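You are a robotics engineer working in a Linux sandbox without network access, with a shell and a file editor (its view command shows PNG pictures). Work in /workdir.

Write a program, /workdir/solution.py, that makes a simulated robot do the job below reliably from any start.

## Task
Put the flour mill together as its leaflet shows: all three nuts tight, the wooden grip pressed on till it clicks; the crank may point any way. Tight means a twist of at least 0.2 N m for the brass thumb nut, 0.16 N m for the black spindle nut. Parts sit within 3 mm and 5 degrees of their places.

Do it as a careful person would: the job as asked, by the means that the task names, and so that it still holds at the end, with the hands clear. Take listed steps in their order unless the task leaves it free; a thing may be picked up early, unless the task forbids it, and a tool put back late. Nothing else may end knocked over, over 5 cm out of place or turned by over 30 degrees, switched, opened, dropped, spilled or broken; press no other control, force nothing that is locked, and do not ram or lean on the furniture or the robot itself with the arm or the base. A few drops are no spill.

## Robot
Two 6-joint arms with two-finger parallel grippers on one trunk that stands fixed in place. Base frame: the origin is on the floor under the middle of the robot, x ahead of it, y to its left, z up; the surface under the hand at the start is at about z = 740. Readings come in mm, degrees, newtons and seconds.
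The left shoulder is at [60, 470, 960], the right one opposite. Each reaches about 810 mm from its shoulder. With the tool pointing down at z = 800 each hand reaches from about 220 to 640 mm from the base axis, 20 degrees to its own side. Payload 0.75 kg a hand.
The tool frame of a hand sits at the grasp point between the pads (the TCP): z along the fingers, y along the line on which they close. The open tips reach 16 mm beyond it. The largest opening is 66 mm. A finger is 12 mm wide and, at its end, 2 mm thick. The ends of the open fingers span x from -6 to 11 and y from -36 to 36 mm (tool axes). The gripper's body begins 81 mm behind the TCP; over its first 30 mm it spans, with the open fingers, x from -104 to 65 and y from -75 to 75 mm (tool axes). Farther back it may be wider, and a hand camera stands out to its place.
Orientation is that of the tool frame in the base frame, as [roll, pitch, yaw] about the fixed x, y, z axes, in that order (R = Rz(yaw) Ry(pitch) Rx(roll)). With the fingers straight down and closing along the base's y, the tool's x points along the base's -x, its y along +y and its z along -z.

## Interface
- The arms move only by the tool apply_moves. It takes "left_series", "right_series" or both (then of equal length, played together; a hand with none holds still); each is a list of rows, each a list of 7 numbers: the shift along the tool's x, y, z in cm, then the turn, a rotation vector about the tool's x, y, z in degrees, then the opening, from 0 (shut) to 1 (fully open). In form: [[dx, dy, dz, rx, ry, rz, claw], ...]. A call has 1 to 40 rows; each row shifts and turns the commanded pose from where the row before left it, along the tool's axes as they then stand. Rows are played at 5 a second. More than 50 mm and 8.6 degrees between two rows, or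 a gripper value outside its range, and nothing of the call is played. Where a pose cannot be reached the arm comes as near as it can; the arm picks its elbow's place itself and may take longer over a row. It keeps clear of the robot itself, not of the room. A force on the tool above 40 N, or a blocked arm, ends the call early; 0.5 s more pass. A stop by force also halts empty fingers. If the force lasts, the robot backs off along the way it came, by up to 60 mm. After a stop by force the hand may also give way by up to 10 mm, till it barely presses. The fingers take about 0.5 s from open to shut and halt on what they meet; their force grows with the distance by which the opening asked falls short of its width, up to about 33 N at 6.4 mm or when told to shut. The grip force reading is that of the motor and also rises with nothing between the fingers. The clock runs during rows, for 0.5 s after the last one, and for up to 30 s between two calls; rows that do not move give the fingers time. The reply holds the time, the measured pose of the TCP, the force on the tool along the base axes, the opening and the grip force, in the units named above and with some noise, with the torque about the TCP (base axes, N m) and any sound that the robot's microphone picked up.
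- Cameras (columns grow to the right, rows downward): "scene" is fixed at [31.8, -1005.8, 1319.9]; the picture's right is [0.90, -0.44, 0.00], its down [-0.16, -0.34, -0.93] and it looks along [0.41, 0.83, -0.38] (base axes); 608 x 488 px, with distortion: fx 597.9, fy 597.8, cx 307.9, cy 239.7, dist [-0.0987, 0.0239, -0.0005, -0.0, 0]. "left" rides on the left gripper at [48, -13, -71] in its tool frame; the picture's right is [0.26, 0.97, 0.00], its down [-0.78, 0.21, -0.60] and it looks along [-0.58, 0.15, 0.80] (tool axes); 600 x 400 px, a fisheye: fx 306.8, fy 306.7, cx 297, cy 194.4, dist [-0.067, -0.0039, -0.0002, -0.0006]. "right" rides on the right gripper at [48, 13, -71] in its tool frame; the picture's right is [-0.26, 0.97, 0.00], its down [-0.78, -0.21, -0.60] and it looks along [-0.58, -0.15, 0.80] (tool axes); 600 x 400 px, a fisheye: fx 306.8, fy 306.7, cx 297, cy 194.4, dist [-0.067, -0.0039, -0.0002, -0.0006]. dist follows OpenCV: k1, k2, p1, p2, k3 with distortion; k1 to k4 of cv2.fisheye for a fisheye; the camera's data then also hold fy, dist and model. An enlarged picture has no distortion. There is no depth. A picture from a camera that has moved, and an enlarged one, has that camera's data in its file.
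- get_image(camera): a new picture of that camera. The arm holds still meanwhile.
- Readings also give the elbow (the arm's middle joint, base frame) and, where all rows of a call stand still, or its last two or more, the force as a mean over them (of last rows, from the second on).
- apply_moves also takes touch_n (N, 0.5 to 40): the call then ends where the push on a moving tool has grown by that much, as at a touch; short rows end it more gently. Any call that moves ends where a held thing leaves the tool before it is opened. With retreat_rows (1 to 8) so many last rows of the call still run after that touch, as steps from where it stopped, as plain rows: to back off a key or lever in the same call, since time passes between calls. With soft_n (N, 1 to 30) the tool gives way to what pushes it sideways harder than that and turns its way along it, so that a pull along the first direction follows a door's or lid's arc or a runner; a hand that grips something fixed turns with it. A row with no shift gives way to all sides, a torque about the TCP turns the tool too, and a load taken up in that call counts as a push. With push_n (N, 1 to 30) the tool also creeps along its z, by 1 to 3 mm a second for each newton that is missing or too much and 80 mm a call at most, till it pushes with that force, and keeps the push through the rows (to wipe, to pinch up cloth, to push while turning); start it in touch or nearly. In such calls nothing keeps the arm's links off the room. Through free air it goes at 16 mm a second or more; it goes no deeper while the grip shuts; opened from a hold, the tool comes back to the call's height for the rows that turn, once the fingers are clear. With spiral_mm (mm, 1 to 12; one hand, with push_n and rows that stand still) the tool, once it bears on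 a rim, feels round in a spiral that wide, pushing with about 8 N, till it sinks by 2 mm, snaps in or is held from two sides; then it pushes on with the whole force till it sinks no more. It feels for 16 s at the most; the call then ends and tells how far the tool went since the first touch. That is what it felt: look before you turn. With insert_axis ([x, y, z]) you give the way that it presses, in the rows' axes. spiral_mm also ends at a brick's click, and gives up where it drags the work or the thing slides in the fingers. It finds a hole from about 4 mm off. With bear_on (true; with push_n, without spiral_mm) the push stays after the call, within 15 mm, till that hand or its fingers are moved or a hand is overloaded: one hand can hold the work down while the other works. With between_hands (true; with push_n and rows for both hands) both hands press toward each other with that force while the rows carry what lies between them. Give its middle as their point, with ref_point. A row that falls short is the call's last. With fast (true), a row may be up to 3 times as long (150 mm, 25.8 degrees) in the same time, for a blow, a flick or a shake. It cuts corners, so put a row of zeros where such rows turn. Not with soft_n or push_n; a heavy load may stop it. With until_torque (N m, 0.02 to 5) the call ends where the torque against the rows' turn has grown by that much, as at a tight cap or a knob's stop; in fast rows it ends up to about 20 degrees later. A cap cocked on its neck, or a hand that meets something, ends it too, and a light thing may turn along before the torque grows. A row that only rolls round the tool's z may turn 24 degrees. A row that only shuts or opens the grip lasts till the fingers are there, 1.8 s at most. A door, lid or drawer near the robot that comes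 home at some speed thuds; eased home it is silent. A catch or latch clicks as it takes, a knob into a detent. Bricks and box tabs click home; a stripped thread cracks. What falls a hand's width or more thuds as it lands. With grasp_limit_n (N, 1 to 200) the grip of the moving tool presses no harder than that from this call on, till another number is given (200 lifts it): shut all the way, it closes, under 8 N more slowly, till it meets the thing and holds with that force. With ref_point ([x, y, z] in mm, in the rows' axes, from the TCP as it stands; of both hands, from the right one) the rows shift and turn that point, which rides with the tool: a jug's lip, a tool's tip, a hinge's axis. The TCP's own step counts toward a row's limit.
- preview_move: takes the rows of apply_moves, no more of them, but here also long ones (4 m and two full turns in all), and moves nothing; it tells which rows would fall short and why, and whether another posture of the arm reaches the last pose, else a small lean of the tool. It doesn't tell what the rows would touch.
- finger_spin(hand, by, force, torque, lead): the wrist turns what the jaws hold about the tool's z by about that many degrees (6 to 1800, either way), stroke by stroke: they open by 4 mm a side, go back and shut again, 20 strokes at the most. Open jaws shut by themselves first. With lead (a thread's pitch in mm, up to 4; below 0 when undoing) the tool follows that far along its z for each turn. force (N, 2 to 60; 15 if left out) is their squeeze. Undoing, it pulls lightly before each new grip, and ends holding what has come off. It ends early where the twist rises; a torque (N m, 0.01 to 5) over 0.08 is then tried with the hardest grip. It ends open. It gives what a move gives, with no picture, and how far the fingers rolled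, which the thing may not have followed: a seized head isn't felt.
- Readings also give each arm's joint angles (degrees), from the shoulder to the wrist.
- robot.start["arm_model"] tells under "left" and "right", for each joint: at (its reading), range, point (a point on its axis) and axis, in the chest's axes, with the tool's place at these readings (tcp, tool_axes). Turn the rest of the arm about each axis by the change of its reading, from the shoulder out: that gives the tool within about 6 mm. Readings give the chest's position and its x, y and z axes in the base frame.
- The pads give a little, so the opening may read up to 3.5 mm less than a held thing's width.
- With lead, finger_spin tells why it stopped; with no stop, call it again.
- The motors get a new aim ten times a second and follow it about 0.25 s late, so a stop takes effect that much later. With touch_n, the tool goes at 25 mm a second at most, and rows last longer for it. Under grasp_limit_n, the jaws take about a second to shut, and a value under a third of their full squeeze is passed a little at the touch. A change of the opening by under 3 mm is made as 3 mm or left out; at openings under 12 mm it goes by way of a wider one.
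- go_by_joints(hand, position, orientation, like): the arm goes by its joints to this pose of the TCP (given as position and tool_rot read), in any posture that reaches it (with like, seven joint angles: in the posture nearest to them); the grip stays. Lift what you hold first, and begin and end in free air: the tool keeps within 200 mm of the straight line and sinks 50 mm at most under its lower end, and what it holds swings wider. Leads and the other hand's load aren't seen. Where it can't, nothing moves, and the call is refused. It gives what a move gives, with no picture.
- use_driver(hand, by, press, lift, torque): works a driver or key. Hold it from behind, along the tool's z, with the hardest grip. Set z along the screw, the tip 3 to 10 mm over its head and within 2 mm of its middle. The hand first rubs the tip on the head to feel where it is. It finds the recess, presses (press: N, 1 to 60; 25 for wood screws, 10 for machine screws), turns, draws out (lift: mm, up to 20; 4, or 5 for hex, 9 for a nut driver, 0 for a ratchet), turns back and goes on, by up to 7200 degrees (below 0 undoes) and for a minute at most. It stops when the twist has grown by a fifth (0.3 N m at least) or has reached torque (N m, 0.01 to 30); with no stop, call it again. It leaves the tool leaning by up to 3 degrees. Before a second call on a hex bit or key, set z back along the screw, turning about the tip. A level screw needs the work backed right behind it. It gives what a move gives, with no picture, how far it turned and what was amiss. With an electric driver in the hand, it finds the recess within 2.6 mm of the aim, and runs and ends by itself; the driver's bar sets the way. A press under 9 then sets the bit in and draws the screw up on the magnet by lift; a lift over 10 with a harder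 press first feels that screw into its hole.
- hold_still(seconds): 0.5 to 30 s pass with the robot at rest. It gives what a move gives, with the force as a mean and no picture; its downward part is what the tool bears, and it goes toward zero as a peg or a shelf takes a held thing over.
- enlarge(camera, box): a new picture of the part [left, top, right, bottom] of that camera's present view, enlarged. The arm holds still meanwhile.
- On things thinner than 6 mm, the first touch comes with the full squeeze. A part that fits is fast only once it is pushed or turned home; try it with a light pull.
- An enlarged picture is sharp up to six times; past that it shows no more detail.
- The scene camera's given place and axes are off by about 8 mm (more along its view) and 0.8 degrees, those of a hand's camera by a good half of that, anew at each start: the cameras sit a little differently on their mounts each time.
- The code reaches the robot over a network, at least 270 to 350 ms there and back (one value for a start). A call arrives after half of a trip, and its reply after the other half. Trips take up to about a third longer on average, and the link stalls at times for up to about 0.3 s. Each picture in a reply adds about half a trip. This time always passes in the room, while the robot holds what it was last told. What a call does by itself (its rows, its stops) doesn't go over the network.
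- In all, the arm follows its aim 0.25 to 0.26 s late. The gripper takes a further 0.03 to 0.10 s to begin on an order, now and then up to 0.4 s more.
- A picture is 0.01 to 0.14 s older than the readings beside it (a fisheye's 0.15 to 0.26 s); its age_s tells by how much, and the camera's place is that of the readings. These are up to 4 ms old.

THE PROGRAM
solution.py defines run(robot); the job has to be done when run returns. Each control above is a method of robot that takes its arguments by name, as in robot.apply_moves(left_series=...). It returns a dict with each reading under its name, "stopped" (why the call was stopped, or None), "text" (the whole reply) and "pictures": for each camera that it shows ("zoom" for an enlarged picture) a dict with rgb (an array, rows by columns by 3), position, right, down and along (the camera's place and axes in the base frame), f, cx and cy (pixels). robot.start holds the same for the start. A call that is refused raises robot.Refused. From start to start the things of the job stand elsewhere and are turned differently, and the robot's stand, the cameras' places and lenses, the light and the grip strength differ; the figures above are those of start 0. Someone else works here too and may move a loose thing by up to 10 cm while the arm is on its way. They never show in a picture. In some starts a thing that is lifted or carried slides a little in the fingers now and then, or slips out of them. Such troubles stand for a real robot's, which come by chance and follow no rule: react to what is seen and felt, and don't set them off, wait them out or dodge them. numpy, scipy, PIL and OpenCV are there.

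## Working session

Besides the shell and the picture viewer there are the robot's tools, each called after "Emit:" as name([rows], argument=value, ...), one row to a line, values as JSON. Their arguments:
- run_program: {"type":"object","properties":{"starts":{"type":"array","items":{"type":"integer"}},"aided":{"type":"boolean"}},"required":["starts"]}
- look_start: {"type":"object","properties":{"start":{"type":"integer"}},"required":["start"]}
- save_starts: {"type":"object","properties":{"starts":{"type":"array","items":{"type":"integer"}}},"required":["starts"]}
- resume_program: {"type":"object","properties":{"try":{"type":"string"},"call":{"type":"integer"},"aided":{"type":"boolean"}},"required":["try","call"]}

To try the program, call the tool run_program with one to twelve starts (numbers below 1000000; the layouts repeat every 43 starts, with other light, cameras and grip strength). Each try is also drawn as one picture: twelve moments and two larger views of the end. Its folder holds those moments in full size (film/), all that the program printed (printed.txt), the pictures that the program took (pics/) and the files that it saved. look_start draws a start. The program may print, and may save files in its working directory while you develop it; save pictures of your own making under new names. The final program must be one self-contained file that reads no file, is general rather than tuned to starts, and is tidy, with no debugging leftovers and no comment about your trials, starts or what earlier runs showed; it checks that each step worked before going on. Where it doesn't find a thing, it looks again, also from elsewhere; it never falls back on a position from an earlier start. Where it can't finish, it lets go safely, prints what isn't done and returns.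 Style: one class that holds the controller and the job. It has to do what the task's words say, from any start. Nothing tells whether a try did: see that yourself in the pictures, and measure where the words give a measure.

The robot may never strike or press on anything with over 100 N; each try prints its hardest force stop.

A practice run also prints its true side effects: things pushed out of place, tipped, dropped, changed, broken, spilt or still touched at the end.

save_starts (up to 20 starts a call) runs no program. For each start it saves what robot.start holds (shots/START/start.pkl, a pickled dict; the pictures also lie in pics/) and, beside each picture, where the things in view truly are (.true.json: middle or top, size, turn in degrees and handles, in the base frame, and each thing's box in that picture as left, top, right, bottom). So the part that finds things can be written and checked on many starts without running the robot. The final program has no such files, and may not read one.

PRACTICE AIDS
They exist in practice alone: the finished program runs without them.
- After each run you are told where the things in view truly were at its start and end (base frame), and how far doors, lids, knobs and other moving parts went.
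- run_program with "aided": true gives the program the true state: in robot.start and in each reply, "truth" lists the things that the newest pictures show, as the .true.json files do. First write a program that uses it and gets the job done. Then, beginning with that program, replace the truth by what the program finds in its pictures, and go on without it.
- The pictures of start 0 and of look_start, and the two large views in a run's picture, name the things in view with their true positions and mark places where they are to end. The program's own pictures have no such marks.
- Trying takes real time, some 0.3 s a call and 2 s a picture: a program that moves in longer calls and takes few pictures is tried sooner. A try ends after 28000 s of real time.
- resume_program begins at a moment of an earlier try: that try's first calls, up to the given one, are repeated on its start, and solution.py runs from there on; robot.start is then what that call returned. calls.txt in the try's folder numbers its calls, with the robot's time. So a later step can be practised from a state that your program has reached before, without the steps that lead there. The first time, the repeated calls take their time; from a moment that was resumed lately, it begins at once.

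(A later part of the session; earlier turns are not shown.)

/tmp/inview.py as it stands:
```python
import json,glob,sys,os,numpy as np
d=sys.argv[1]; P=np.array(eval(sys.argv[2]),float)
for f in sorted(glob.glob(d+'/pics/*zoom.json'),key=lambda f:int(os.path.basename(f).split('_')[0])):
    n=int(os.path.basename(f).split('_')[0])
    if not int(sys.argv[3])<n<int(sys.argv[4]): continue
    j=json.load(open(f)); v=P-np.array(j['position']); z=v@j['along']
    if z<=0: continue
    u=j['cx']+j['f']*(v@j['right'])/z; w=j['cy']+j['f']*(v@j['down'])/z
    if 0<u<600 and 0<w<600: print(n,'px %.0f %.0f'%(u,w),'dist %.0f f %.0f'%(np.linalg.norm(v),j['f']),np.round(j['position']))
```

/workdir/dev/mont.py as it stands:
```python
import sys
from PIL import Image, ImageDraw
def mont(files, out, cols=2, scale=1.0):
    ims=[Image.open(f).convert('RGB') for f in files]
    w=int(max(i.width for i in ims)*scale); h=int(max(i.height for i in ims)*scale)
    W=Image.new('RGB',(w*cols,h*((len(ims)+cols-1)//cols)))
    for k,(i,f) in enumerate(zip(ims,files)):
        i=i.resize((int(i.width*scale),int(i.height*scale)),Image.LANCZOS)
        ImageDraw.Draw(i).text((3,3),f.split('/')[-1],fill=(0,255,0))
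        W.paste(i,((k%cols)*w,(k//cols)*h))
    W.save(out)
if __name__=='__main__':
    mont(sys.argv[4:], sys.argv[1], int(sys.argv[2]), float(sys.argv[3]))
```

Emit:
run_program(starts=[26,27,28,29,30,31])

```text
start 26: the program ran to its end; ended at 2238 s after 1077 calls; force stops 0; side effects: none; picture: runs/052_start26/film.png
truly, at the start (base frame, mm): red mill body middle [558.0, 20.0, 835.0], turned -89.0 degrees; flour drawer middle [500.0, -155.0, 767.0], turned -90.0 degrees; grey millstone middle [450.0, 204.0, 759.0], turned -87.0 degrees; brass bush middle [524.0, 337.0, 754.0], turned -87.0 degrees; drive shaft middle [665.0, 199.0, 798.0], turned -87.0 degrees; beige millstone middle [445.0, 314.0, 760.0], turned -87.0 degrees; wooden stone casing middle [560.0, 207.0, 771.0], turned -87.0 degrees; copper hopper middle [632.0, 324.0, 770.0], turned -87.0 degrees; black pillar middle [677.0, -180.0, 791.0], turned -90.0 degrees; black pillar middle [677.0, -280.0, 791.0], turned -90.0 degrees; red bridge bar middle [620.0, -230.0, 762.0], turned -90.0 degrees; mill crank middle [558.0, -278.0, 765.0], turned -90.0 degrees; brass thumb nut middle [500.0, -235.0, 757.0], turned -90.0 degrees; brass thumb nut middle [500.0, -305.0, 757.0], turned -90.0 degrees; black spindle nut middle [440.0, -235.0, 758.0], turned -90.0 degrees; wooden crank grip middle [440.0, -305.0, 770.0], turned -90.0 degrees
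truly, at the end (base frame, mm): red mill body middle [296.0, -5.0, 835.0], turned -28.0 degrees; flour drawer middle [281.0, -31.0, 768.0], turned -28.0 degrees; grey millstone middle [296.0, -5.0, 804.0], turned -124.0 degrees; brass bush middle [295.0, -5.0, 817.0], turned -144.0 degrees; drive shaft middle [296.0, -5.0, 870.0], turned -167.0 degrees; beige millstone middle [296.0, -5.0, 823.0], turned -104.0 degrees; wooden stone casing middle [296.0, -5.0, 816.0], turned -96.0 degrees; copper hopper middle [297.0, -6.0, 854.0], turned -163.0 degrees; black pillar middle [239.0, 24.0, 836.0], turned -132.0 degrees; black pillar middle [353.0, -36.0, 836.0], turned 30.0 degrees; red bridge bar middle [295.0, -5.0, 881.0], turned 152.0 degrees; mill crank middle [284.0, -40.0, 919.0], turned -109.0 degrees; brass thumb nut middle [239.0, 25.0, 892.0], turned -59.0 degrees; brass thumb nut middle [352.0, -35.0, 892.0], turned -115.0 degrees; black spindle nut middle [296.0, -5.0, 927.0], turned -55.0 degrees; wooden crank grip middle [440.0, -305.0, 770.0], turned -90.0 degrees
Stopped, as the spindle nut is not down on its seat. Not done: spindle nut, grip

start 27: the program ran to its end; ended at 1976 s after 949 calls; force stops 0; side effects: none; picture: runs/052_start27/film.png
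truly, at the start (base frame, mm): red mill body middle [532.0, 14.0, 835.0], turned -81.0 degrees; flour drawer middle [500.0, -155.0, 767.0], turned -90.0 degrees; grey millstone middle [458.0, 188.0, 759.0], turned -84.0 degrees; brass bush middle [524.0, 326.0, 754.0], turned -84.0 degrees; drive shaft middle [673.0, 196.0, 798.0], turned -84.0 degrees; beige millstone middle [446.0, 298.0, 760.0], turned -84.0 degrees; wooden stone casing middle [568.0, 198.0, 771.0], turned -84.0 degrees; copper hopper middle [632.0, 320.0, 770.0], turned -84.0 degrees; black pillar middle [677.0, -180.0, 791.0], turned -90.0 degrees; black pillar middle [677.0, -280.0, 791.0], turned -90.0 degrees; red bridge bar middle [620.0, -230.0, 762.0], turned -90.0 degrees; mill crank middle [558.0, -278.0, 765.0], turned -90.0 degrees; brass thumb nut middle [500.0, -235.0, 757.0], turned -90.0 degrees; brass thumb nut middle [500.0, -305.0, 757.0], turned -90.0 degrees; black spindle nut middle [440.0, -235.0, 758.0], turned -90.0 degrees; wooden crank grip middle [440.0, -305.0, 770.0], turned -90.0 degrees
truly, at the end (base frame, mm): red mill body middle [300.0, -4.0, 835.0], turned -28.0 degrees; flour drawer middle [285.0, -30.0, 768.0], turned -28.0 degrees; grey millstone middle [300.0, -4.0, 804.0], turned -120.0 degrees; drive shaft middle [300.0, -4.0, 870.0], turned -90.0 degrees; beige millstone middle [300.0, -4.0, 823.0], turned -88.0 degrees; wooden stone casing middle [300.0, -4.0, 816.0], turned 178.0 degrees; copper hopper middle [299.0, -4.0, 854.0], turned -137.0 degrees; black pillar middle [357.0, -35.0, 836.0], turned -64.0 degrees; black pillar middle [244.0, 26.0, 836.0], turned -128.0 degrees; red bridge bar middle [299.0, -4.0, 881.0], turned -28.0 degrees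; mill crank middle [268.0, -22.0, 919.0], turned -151.0 degrees; brass thumb nut middle [243.0, 26.0, 892.0], turned -72.0 degrees; brass thumb nut middle [356.0, -34.0, 892.0], turned -67.0 degrees; black spindle nut middle [300.0, -4.0, 927.0], turned -77.0 degrees; wooden crank grip middle [233.0, -41.0, 933.0], turned -41.0 degrees; millstone board middle [556.0, 259.0, 752.0], turned -84.0 degrees
The mill is put together.

start 28: the program ran to its end; ended at 2557 s after 1087 calls; force stops 0; side effects: none; picture: runs/052_start28/film.png
truly, at the start (base frame, mm): red mill body middle [526.0, 25.0, 835.0], turned -80.0 degrees; flour drawer middle [500.0, -155.0, 767.0], turned -90.0 degrees; grey millstone middle [447.0, 213.0, 759.0], turned -92.0 degrees; brass bush middle [533.0, 340.0, 754.0], turned -92.0 degrees; drive shaft middle [661.0, 189.0, 798.0], turned -92.0 degrees; beige millstone middle [452.0, 323.0, 760.0], turned -92.0 degrees; wooden stone casing middle [557.0, 207.0, 771.0], turned -92.0 degrees; copper hopper middle [639.0, 317.0, 770.0], turned -92.0 degrees; black pillar middle [677.0, -180.0, 791.0], turned -90.0 degrees; black pillar middle [677.0, -280.0, 791.0], turned -90.0 degrees; red bridge bar middle [620.0, -230.0, 762.0], turned -90.0 degrees; mill crank middle [558.0, -278.0, 765.0], turned -90.0 degrees; brass thumb nut middle [500.0, -235.0, 757.0], turned -90.0 degrees; brass thumb nut middle [500.0, -305.0, 757.0], turned -90.0 degrees; black spindle nut middle [440.0, -235.0, 758.0], turned -90.0 degrees; wooden crank grip middle [440.0, -305.0, 770.0], turned -90.0 degrees
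truly, at the end (base frame, mm): red mill body middle [298.0, -4.0, 835.0], turned -27.0 degrees; flour drawer middle [284.0, -31.0, 768.0], turned -27.0 degrees; grey millstone middle [298.0, -4.0, 804.0], turned -122.0 degrees; brass bush middle [298.0, -4.0, 817.0], turned -147.0 degrees; drive shaft middle [298.0, -4.0, 870.0], turned -158.0 degrees; beige millstone middle [298.0, -4.0, 823.0], turned -98.0 degrees; wooden stone casing middle [299.0, -4.0, 816.0], turned 80.0 degrees; copper hopper middle [298.0, -4.0, 854.0], turned -162.0 degrees; black pillar middle [356.0, -33.0, 836.0], turned -60.0 degrees; black pillar middle [240.0, 25.0, 836.0], turned -38.0 degrees; red bridge bar middle [298.0, -4.0, 881.0], turned -27.0 degrees; mill crank middle [263.0, -18.0, 918.0], turned -158.0 degrees; brass thumb nut middle [355.0, -33.0, 892.0], turned -130.0 degrees; brass thumb nut middle [241.0, 25.0, 892.0], turned -77.0 degrees; black spindle nut middle [440.0, -235.0, 758.0], turned -90.0 degrees; wooden crank grip middle [440.0, -305.0, 770.0], turned -90.0 degrees
Stopped, as the spindle nut is not where it was. Not done: spindle nut, grip

start 29: the program ran to its end; ended at 1870 s after 916 calls; force stops 0; side effects: none; picture: runs/052_start29/film.png
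truly, at the start (base frame, mm): red mill body middle [596.0, 49.0, 835.0], turned -91.0 degrees; flour drawer middle [500.0, -155.0, 767.0], turned -90.0 degrees; grey millstone middle [439.0, 203.0, 759.0], turned -88.0 degrees; brass bush middle [514.0, 336.0, 754.0], turned -88.0 degrees; drive shaft middle [654.0, 195.0, 798.0], turned -88.0 degrees; beige millstone middle [435.0, 313.0, 760.0], turned -88.0 degrees; wooden stone casing middle [549.0, 205.0, 771.0], turned -88.0 degrees; copper hopper middle [622.0, 321.0, 770.0], turned -88.0 degrees; black pillar middle [677.0, -180.0, 791.0], turned -90.0 degrees; black pillar middle [677.0, -280.0, 791.0], turned -90.0 degrees; red bridge bar middle [620.0, -230.0, 762.0], turned -90.0 degrees; mill crank middle [558.0, -278.0, 765.0], turned -90.0 degrees; brass thumb nut middle [500.0, -235.0, 757.0], turned -90.0 degrees; brass thumb nut middle [500.0, -305.0, 757.0], turned -90.0 degrees; black spindle nut middle [440.0, -235.0, 758.0], turned -90.0 degrees; wooden crank grip middle [440.0, -305.0, 770.0], turned -90.0 degrees
truly, at the end (base frame, mm): red mill body middle [300.0, -5.0, 835.0], turned -29.0 degrees; flour drawer middle [284.0, -31.0, 768.0], turned -29.0 degrees; grey millstone middle [300.0, -5.0, 804.0], turned -113.0 degrees; drive shaft middle [300.0, -5.0, 870.0], turned -161.0 degrees; beige millstone middle [300.0, -5.0, 823.0], turned -100.0 degrees; wooden stone casing middle [300.0, -5.0, 816.0], turned -172.0 degrees; copper hopper middle [300.0, -6.0, 854.0], turned -124.0 degrees; black pillar middle [244.0, 26.0, 836.0], turned -40.0 degrees; black pillar middle [355.0, -36.0, 836.0], turned 36.0 degrees; red bridge bar middle [299.0, -4.0, 881.0], turned 151.0 degrees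; mill crank middle [293.0, -41.0, 919.0], turned -101.0 degrees; brass thumb nut middle [356.0, -36.0, 892.0], turned -68.0 degrees; brass thumb nut middle [244.0, 26.0, 892.0], turned -5.0 degrees; black spindle nut middle [300.0, -5.0, 927.0], turned -27.0 degrees; wooden crank grip middle [286.0, -80.0, 933.0], turned -55.0 degrees; millstone board middle [542.0, 266.0, 752.0], turned -88.0 degrees
The mill is put together.

start 30: the program ran to its end; ended at 2044 s after 999 calls; force stops 0; side effects: none; picture: runs/052_start30/film.png
truly, at the start (base frame, mm): red mill body middle [555.0, 19.0, 835.0], turned -86.0 degrees; flour drawer middle [500.0, -155.0, 767.0], turned -90.0 degrees; grey millstone middle [440.0, 195.0, 759.0], turned -89.0 degrees; brass bush middle [518.0, 326.0, 754.0], turned -89.0 degrees; drive shaft middle [655.0, 184.0, 798.0], turned -89.0 degrees; beige millstone middle [438.0, 305.0, 760.0], turned -89.0 degrees; wooden stone casing middle [550.0, 195.0, 771.0], turned -89.0 degrees; copper hopper middle [625.0, 311.0, 770.0], turned -89.0 degrees; black pillar middle [677.0, -180.0, 791.0], turned -90.0 degrees; black pillar middle [677.0, -280.0, 791.0], turned -90.0 degrees; red bridge bar middle [620.0, -230.0, 762.0], turned -90.0 degrees; mill crank middle [558.0, -278.0, 765.0], turned -90.0 degrees; brass thumb nut middle [500.0, -235.0, 757.0], turned -90.0 degrees; brass thumb nut middle [500.0, -305.0, 757.0], turned -90.0 degrees; black spindle nut middle [440.0, -235.0, 758.0], turned -90.0 degrees; wooden crank grip middle [440.0, -305.0, 770.0], turned -90.0 degrees
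truly, at the end (base frame, mm): red mill body middle [297.0, 0.0, 835.0], turned -27.0 degrees; flour drawer middle [282.0, -26.0, 768.0], turned -27.0 degrees; grey millstone middle [297.0, 0.0, 804.0], turned -124.0 degrees; brass bush middle [297.0, 0.0, 817.0], turned -144.0 degrees; drive shaft middle [297.0, 0.0, 870.0], turned -158.0 degrees; beige millstone middle [297.0, 0.0, 823.0], turned -98.0 degrees; wooden stone casing middle [296.0, 0.0, 816.0], turned -101.0 degrees; copper hopper middle [296.0, -1.0, 854.0], turned -157.0 degrees; black pillar middle [240.0, 29.0, 836.0], turned -134.0 degrees; black pillar middle [353.0, -30.0, 836.0], turned -57.0 degrees; red bridge bar middle [297.0, -1.0, 881.0], turned 152.0 degrees; mill crank middle [291.0, -37.0, 919.0], turned -99.0 degrees; brass thumb nut middle [353.0, -29.0, 892.0], turned -174.0 degrees; brass thumb nut middle [240.0, 29.0, 892.0], turned -70.0 degrees; black spindle nut middle [297.0, 0.0, 927.0], turned -118.0 degrees; wooden crank grip middle [284.0, -76.0, 933.0], turned -55.0 degrees
The mill is put together.

start 31: the program ran to its end; ended at 1867 s after 901 calls; force stops 0; side effects: none; picture: runs/052_start31/film.png
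truly, at the start (base frame, mm): red mill body middle [590.0, 19.0, 835.0], turned -92.0 degrees; flour drawer middle [500.0, -155.0, 767.0], turned -90.0 degrees; grey millstone middle [454.0, 189.0, 759.0], turned -89.0 degrees; brass bush middle [531.0, 320.0, 754.0], turned -89.0 degrees; drive shaft middle [669.0, 178.0, 798.0], turned -89.0 degrees; beige millstone middle [451.0, 299.0, 760.0], turned -89.0 degrees; wooden stone casing middle [564.0, 189.0, 771.0], turned -89.0 degrees; copper hopper middle [638.0, 304.0, 770.0], turned -89.0 degrees; black pillar middle [677.0, -180.0, 791.0], turned -90.0 degrees; black pillar middle [677.0, -280.0, 791.0], turned -90.0 degrees; red bridge bar middle [620.0, -230.0, 762.0], turned -90.0 degrees; mill crank middle [558.0, -278.0, 765.0], turned -90.0 degrees; brass thumb nut middle [500.0, -235.0, 757.0], turned -90.0 degrees; brass thumb nut middle [500.0, -305.0, 757.0], turned -90.0 degrees; black spindle nut middle [440.0, -235.0, 758.0], turned -90.0 degrees; wooden crank grip middle [440.0, -305.0, 770.0], turned -90.0 degrees
truly, at the end (base frame, mm): red mill body middle [300.0, 0.0, 835.0], turned -28.0 degrees; flour drawer middle [285.0, -26.0, 768.0], turned -28.0 degrees; grey millstone middle [301.0, 0.0, 804.0], turned -113.0 degrees; brass bush middle [301.0, 0.0, 817.0], turned -144.0 degrees; drive shaft middle [301.0, 0.0, 870.0], turned -146.0 degrees; beige millstone middle [301.0, 0.0, 823.0], turned -147.0 degrees; wooden stone casing middle [301.0, 1.0, 816.0], turned -122.0 degrees; copper hopper middle [301.0, 0.0, 854.0], turned -106.0 degrees; black pillar middle [243.0, 30.0, 836.0], turned -40.0 degrees; black pillar middle [357.0, -30.0, 836.0], turned -58.0 degrees; red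 bridge bar middle [299.0, 0.0, 881.0], turned -27.0 degrees; mill crank middle [304.0, -37.0, 919.0], turned -86.0 degrees; brass thumb nut middle [244.0, 30.0, 892.0], turned -81.0 degrees; brass thumb nut middle [357.0, -30.0, 892.0], turned -60.0 degrees; black spindle nut middle [300.0, 0.0, 927.0], turned 29.0 degrees; wooden crank grip middle [307.0, -76.0, 933.0], turned -56.0 degrees
The mill is put together.
```

```bash
cd /workdir; cd runs/052_start26/pics; A=$(ls | grep png | sort -n | tail -4); cd ../../052_start28/pics; B=$(ls | grep png | sort -n | tail -8); cd /workdir; python3 dev/mont.py /tmp/m.png 4 0.5 $(for f in $A; do echo runs/052_start26/pics/$f; done) $(for f in $B; do echo runs/052_start28/pics/$f; done)
```

```text
(no output)
```

View /tmp/m.png

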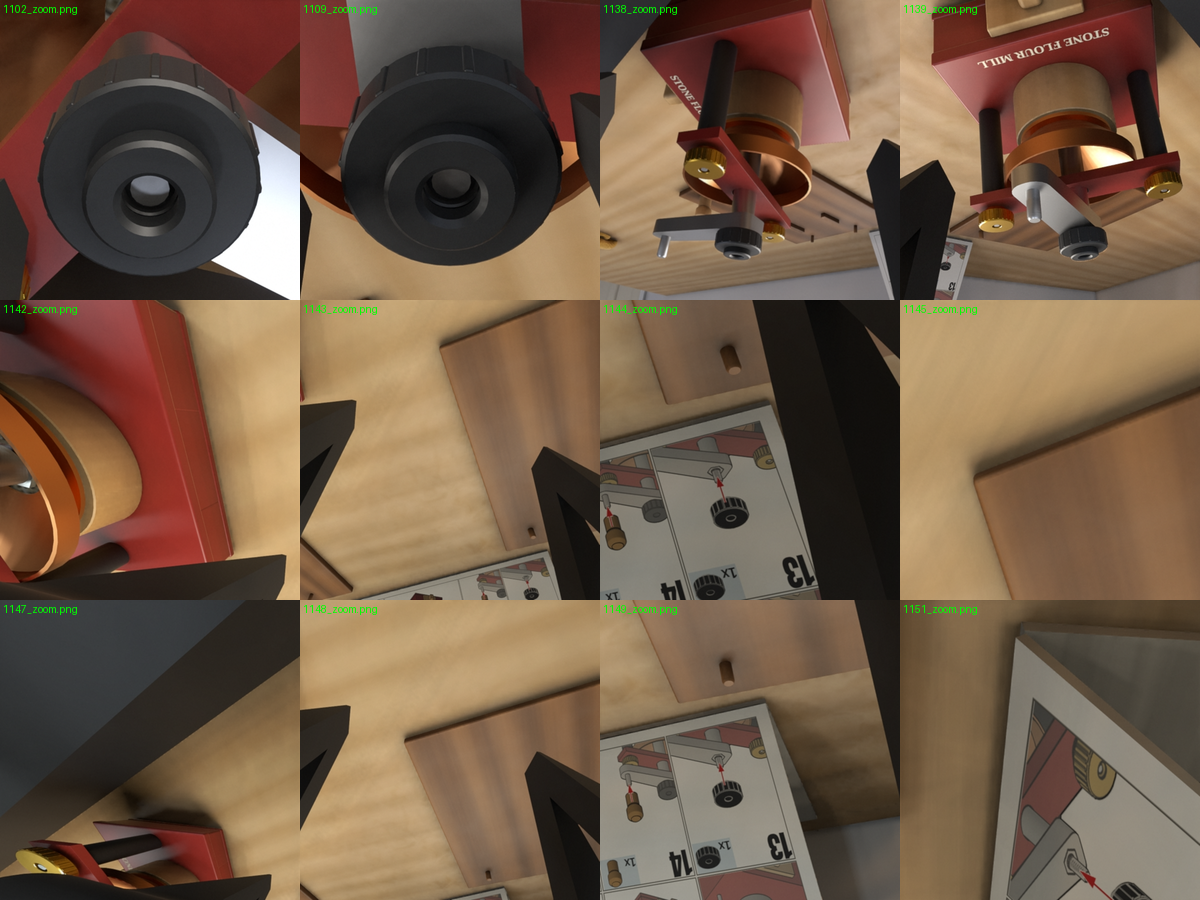

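```bash
cd /workdir; ls runs/052_start26/pics | grep png | sort -n | awk -F_ '$1+0>=690 {printf "%s ",$1}'; echo; python3 /tmp/inview.py runs/052_start26 "(440,-235,758)" 600 1140 | awk '$6<260' | head -20
```

```text
690 692 693 696 704 705 709 716 723 730 739 746 753 758 763 795 796 797 798 800 802 809 810 813 814 816 817 826 833 834 837 838 839 840 841 842 844 846 847 848 849 850 851 853 856 857 858 859 861 863 868 870 879 881 886 889 898 900 906 907 909 910 912 913 916 923 924 928 934 941 946 954 960 966 971 978 993 994 998 1005 1029 1030 1034 1041 1054 1055 1059 1066 1079 1080 1084 1091 1102 1109 1138 1139 
853 px 278 166 dist 168 f 1690 [ 395. -237.  919.]
863 px 474 259 dist 100 f 1118 [ 356. -230.  812.]
889 px 541 449 dist 218 f 1206 [ 234. -179.  800.]
```

```bash
cd /workdir; ls; ls src; wc -l src/*; ls runs | tail -12
```

```text
build.sh
dev
log.txt
pics
resume.txt
runs
shots
solution.py
src
src_bak10
src_bak11
src_bak7
src_bak8
src_bak9
start0
a_geometry.py
b_parts.py
b_shapes.py
c_pictures.py
d_arms.py
e_core.py
f_1_plan.py
f_2_find.py
f_3_drag.py
f_4_parts.py
f_5_nuts.py
f_6_job.py
x_drop.txt
x_exp.py
x_full.txt
y_run.py
z_dev.py
   218 src/a_geometry.py
    97 src/b_parts.py
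    73 src/b_shapes.py
   229 src/c_pictures.py
   104 src/d_arms.py
   247 src/e_core.py
   142 src/f_1_plan.py
   129 src/f_2_find.py
    56 src/f_3_drag.py
   331 src/f_4_parts.py
   122 src/f_5_nuts.py
    86 src/f_6_job.py
    38 src/x_drop.txt
    21 src/x_exp.py
    21 src/x_full.txt
     4 src/y_run.py
   130 src/z_dev.py
  2048 total
048_start23
048_start24
048_start25
049_start24
050_start24
051_start24
052_start26
052_start27
052_start28
052_start29
052_start30
052_start31
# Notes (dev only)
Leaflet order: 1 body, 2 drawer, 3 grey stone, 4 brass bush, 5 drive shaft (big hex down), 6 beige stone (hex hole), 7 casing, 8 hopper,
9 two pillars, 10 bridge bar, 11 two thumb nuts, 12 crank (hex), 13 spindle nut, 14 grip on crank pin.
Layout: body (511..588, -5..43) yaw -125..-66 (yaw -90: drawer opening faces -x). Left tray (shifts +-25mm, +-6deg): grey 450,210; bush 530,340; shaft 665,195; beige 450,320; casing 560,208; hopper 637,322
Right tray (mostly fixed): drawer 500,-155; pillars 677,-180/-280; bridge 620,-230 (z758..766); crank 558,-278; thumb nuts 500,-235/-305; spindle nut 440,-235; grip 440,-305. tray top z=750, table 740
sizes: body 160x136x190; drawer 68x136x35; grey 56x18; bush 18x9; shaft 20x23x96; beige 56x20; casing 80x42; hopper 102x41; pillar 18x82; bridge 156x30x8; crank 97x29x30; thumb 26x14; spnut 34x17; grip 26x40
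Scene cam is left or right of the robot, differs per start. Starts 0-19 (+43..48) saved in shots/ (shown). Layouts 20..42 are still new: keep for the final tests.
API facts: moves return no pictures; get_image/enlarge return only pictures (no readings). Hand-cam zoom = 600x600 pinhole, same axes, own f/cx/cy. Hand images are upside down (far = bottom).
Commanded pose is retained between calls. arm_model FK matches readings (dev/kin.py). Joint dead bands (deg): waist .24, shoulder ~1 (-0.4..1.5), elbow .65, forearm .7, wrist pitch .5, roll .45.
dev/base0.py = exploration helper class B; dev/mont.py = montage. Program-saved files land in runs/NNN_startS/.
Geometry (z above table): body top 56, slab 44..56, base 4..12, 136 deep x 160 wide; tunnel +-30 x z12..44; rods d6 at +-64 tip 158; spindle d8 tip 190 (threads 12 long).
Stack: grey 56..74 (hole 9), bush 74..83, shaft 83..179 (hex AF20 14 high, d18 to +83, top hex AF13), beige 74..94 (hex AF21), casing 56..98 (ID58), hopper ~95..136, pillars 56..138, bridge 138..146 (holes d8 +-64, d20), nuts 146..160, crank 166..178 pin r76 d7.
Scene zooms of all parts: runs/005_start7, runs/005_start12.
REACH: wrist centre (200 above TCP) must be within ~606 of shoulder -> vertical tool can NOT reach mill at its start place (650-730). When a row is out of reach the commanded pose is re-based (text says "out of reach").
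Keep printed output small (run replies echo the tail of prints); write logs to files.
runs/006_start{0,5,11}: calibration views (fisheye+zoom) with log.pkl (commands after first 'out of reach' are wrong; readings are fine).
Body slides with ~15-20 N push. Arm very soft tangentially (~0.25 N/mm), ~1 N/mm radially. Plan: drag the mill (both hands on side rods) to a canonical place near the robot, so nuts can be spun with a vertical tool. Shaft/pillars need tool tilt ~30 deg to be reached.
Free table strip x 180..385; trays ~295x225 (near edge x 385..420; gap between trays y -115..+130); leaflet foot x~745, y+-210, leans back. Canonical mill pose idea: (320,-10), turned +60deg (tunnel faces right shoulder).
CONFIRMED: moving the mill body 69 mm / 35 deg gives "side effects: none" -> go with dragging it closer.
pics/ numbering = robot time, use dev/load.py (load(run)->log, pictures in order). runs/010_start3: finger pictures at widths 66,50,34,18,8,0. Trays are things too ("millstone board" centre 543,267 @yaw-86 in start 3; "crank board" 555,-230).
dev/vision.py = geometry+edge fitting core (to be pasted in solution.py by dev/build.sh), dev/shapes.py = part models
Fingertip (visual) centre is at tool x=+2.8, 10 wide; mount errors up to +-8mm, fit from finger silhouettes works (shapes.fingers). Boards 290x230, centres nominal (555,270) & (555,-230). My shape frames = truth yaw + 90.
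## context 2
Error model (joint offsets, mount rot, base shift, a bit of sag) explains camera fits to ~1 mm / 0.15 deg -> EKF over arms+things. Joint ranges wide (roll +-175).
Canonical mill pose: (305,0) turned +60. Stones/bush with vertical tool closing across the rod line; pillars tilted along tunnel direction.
Arm hysteresis (cmd-q, deg): shoulder -1.7..-0.25, elbow -0.75..-0.15, others +-0.12; random scatter +-0.5 mm per call, slow creep at rest. "Someone" moves things when the hand approaches (seen: crank 30 mm).
Design: error-state Kalman filter over entities (tools, cameras, parts; parent+local pose), match(view,key)=grid search+edge refine per thing; idle hand = watcher camera at the mill.
```

```bash
cd /workdir; cat src/f_2_find.py
```

```text
    # ------------------------------------------------------------ finding the parts

    def station(self, hand, spot, away=400):
        """The tool pose from which a hand's camera overlooks a spot on the table; steeply where the stand would hide it."""
        arm, steep = self.arms[hand], spot[0] < 380 and abs(spot[1]) > 120
        return viewpoint(arm, np.r_[spot, TABLE], bearing(spot - arm.shoulder[:2]), -20 * steep, away)

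    def trial(self, view, kind, pose):
        """Fits a shape to a picture near a pose in the base frame, without learning from it."""
        (camera, twist), model, radius = self.locate(view.camera), SHAPES[kind], norm(BONES[kind] @ pose[:2, :3].T, axis=1).max()
        into, tilt = inv(camera), 0.5 + 3 * (kind in self.fallen) + np.sqrt(np.diag(twist @ self.covariance @ twist.T)[3:5].max())
        axes, ray = np.kron(np.eye(2), into[:3, :3]), np.r_[carry(into, pose[:3, 3]), 0, 0, 0]
        spread = [1 + 0.03 * radius] * 3 + [tilt, tilt, max(3, 180 / radius)]
        fit = align(view, model, into @ pose, self.screens(view, None),
                    axes * np.square(spread) @ axes.T + np.outer(ray, ray) * (9 / norm(ray)) ** 2)
        if not fit:
            return self.thing(kind, pose)
        showing = min(fit.count / max(len(visible(view, model, fit.pose, [])[0]), 1), 1)
        afloat = max(hovering(kind, camera @ fit.pose, self.things()) - 8, 0) if kind in self.fallen else 0
        refuted = sum(thing.kind == kind and norm(gap(thing.pose, camera @ fit.pose)[:3]) < 15 for thing in self.phantoms)
        return self.thing(kind, camera @ fit.pose, merit(fit) * showing ** 0.3 - 0.015 * afloat - 0.15 * refuted)

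    def guesses(self, hand, pictures, names):
        """What may be one of the named parts in the first of some pictures; close-ups check it and join the pictures."""
        wide, camera, known, found = pictures[0], self.pose(hand + " camera"), self.things(), []

        def free(spots):
            near = norm(spots[:, :2] - self.arms[hand].shoulder[:2], axis=1) < 730
            return near & (clearance(known, spots * [1, 1, 0] + (TABLE + 15) * Z) > 0)

        def perched(spots):
            return clearance(known, spots * [1, 1, 0] + (TABLE + 30) * Z) < -14

        cases = {(part.kind, *case): 360 if case[0] % 180 else part.period for part in map(PARTS.get, names)
                 for case in (product(part.rests, (10, 50)) if part.kind in self.fallen else [(0, 10 * (part.kind != "body"))])}
        for (kind, tipped, height), period in cases.items():
            rest = flat(0, 0, TABLE + height) @ resting(kind, tipped) @ flat(0, 0, 0, tipped / 3)
            poses = sweep(wide, SHAPES[kind], rest, period, camera, perched if height > 10 else free, self.screens(wide, None))
            rough = [guess for guess in (self.trial(wide, kind, pose) for pose in poses[:8])
                     if guess.score > 0.35 and not any(overlap(guess, thing) for thing in known)]
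            scores, places = np.array([guess.score for guess in rough]), np.array([guess.pose[:2, 3] for guess in rough])
            for best in peaks(scores, places, 4, 12):
                points = carry(rough[best].pose, BONES[kind])
                views = [view for view in pictures[1:] if inside(view, project(view, carry(inv(camera), points)), 10).all()
                         and (view.f[0] > 4 * self.lenses[hand].f[0] or np.ptp(points, axis=0).max() > 90)]
                if not views:
                    views = [self.shoot(hand, points, 100)]
                    pictures += views
                view = max(views, key=lambda view: view.f[0])
                end_for_end = flat(*(points.min(0) + points.max(0))[:2], 0, 180) @ rough[best].pose
                found += [self.trial(view, kind, pose) for pose in [rough[best].pose] + [end_for_end] * bool(tipped % 180)]
                view.blurred, view.grains = {}, {}
        return found

    def thing(self, kind, pose, score=0.0):
        return Record(kind=kind, pose=pose, score=score, fallen=kind in self.fallen)

    def things(self):
        return [self.thing(PARTS[name].kind, self.pose(name)) for name in self.parts()]

    def missing(self, names):
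        return [name for name in names if not self.known(name)]

    def adopt(self, guesses, names, least):
        """Shares the guesses out among the missing parts and enters those that score well enough."""
        names, known = self.missing(names), self.things()
        open_guesses = [guess for guess in guesses if guess.score > 0.4 and not any(overlap(guess, thing) for thing in known)]
        for guess in best_choice(open_guesses, [PARTS[name].kind for name in names]):
            if guess.score >= least:
                name = next(name for name in self.missing(names) if PARTS[name].kind == guess.kind)
                pose = guess.pose if guess.fallen else flat(*guess.pose[:3, 3], heading(guess.pose))
                pose = flat(0, 0, max(TABLE - carry(pose, BONES[guess.kind])[:, 2].min(), 0)) @ pose
                self.enter(name, None, pose, self.on_table(name, pose, 8, 4, 5))
        return len(self.missing(names)) < len(names)

    def search(self, names, spots, away=400):
        """Overlooks spots on the table in turn until the named parts are found; gives all the guesses made."""
        guesses = []
        for spot in np.maximum(spots, (290.0, -np.inf)):
            if not self.missing(names):
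                break
            hand = HANDS[int(spot[1] < 0)]
            self.travel(hand, self.station(hand, spot, away), self.post(other(hand)) if self.known("body") else None)
            if self.known("body"):
                self.look(hand, "body")
            pictures = [self.shoot(hand, np.r_[spot, TABLE] + 0.44 * away * np.array([X, Y, -X, -Y]))]
            for _ in range(2):
                guesses += self.guesses(hand, pictures, self.missing(names))
                if not self.adopt(guesses, names, 0.8):
                    break
        self.adopt(guesses, names, 0.56)
        return guesses

    def find(self, name):
        """Looks for a lost part round its last place, then for all loose parts all over the table."""
        last = self.items[name].pose[:2, 3] if name in self.items else np.array([550, 0])
        self.fallen.add(PARTS[name].kind)
        guesses = self.search([name], [last]) + self.search([name], last + [(0, 70), (0, -70), (-70, 0)], 340)
        if not self.known(name):
            self.adopt(guesses + self.survey(), [name], 0.45)
        if not self.known(name):
            raise Setback(f"the {name} was not found")

    def survey(self):
        """Finds all loose parts anew; gives all the guesses made."""
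        loose = [name for name in PARTS if name != "body" and name not in self.mounted()]
        for name in set(loose) & set(self.items):
            self.items[name].lost = True
        return [guess for spots, away in ROUNDS for guess in self.search(loose, spots, away)]

    def find_mill(self):
        """Finds the mill's body; its front is the side with the drawer's mouth, or the one that was so before."""
        former = self.pose("body") if "body" in self.items else None
        x, y = (550, 0) if former is None else former[:2, 3]
        for spots, away in [([(x, y + 40), (x, y - 40)], 400), *ROUNDS]:
            self.adopt(self.search(["body"], spots, away), ["body"], 0.44 if len(self.seated) > 4 else 0.56)
        if not self.known("body"):
            raise Setback("the mill's body was not found")
        body, ahead, mouths = self.pose("body"), 0 if former is None else heading(former), []
        self.enter("body", None, flat(*body[:2, 3], TABLE, ahead + wrap(heading(body) - ahead, 180)), [20, 20, 1, 0.05, 0.05, 4])
        self.move({hand: self.flight(hand, self.station(hand, body[:2, 3])) for hand in HANDS})
        for hand in HANDS:
            view = self.shoot(hand, self.bones("body"))
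            self.match(view, "body")
            mouths.append(agreement(view, [inv(self.pose(view.camera)) @ self.pose("body")], *outline(MOUTH, X), 2)[0])
        if former is None and max(mouths) < 0.3:
            self.items["body"].pose = self.pose("body") @ flat(0, 0, 0, 180)
        say("mouths", mouths)
```

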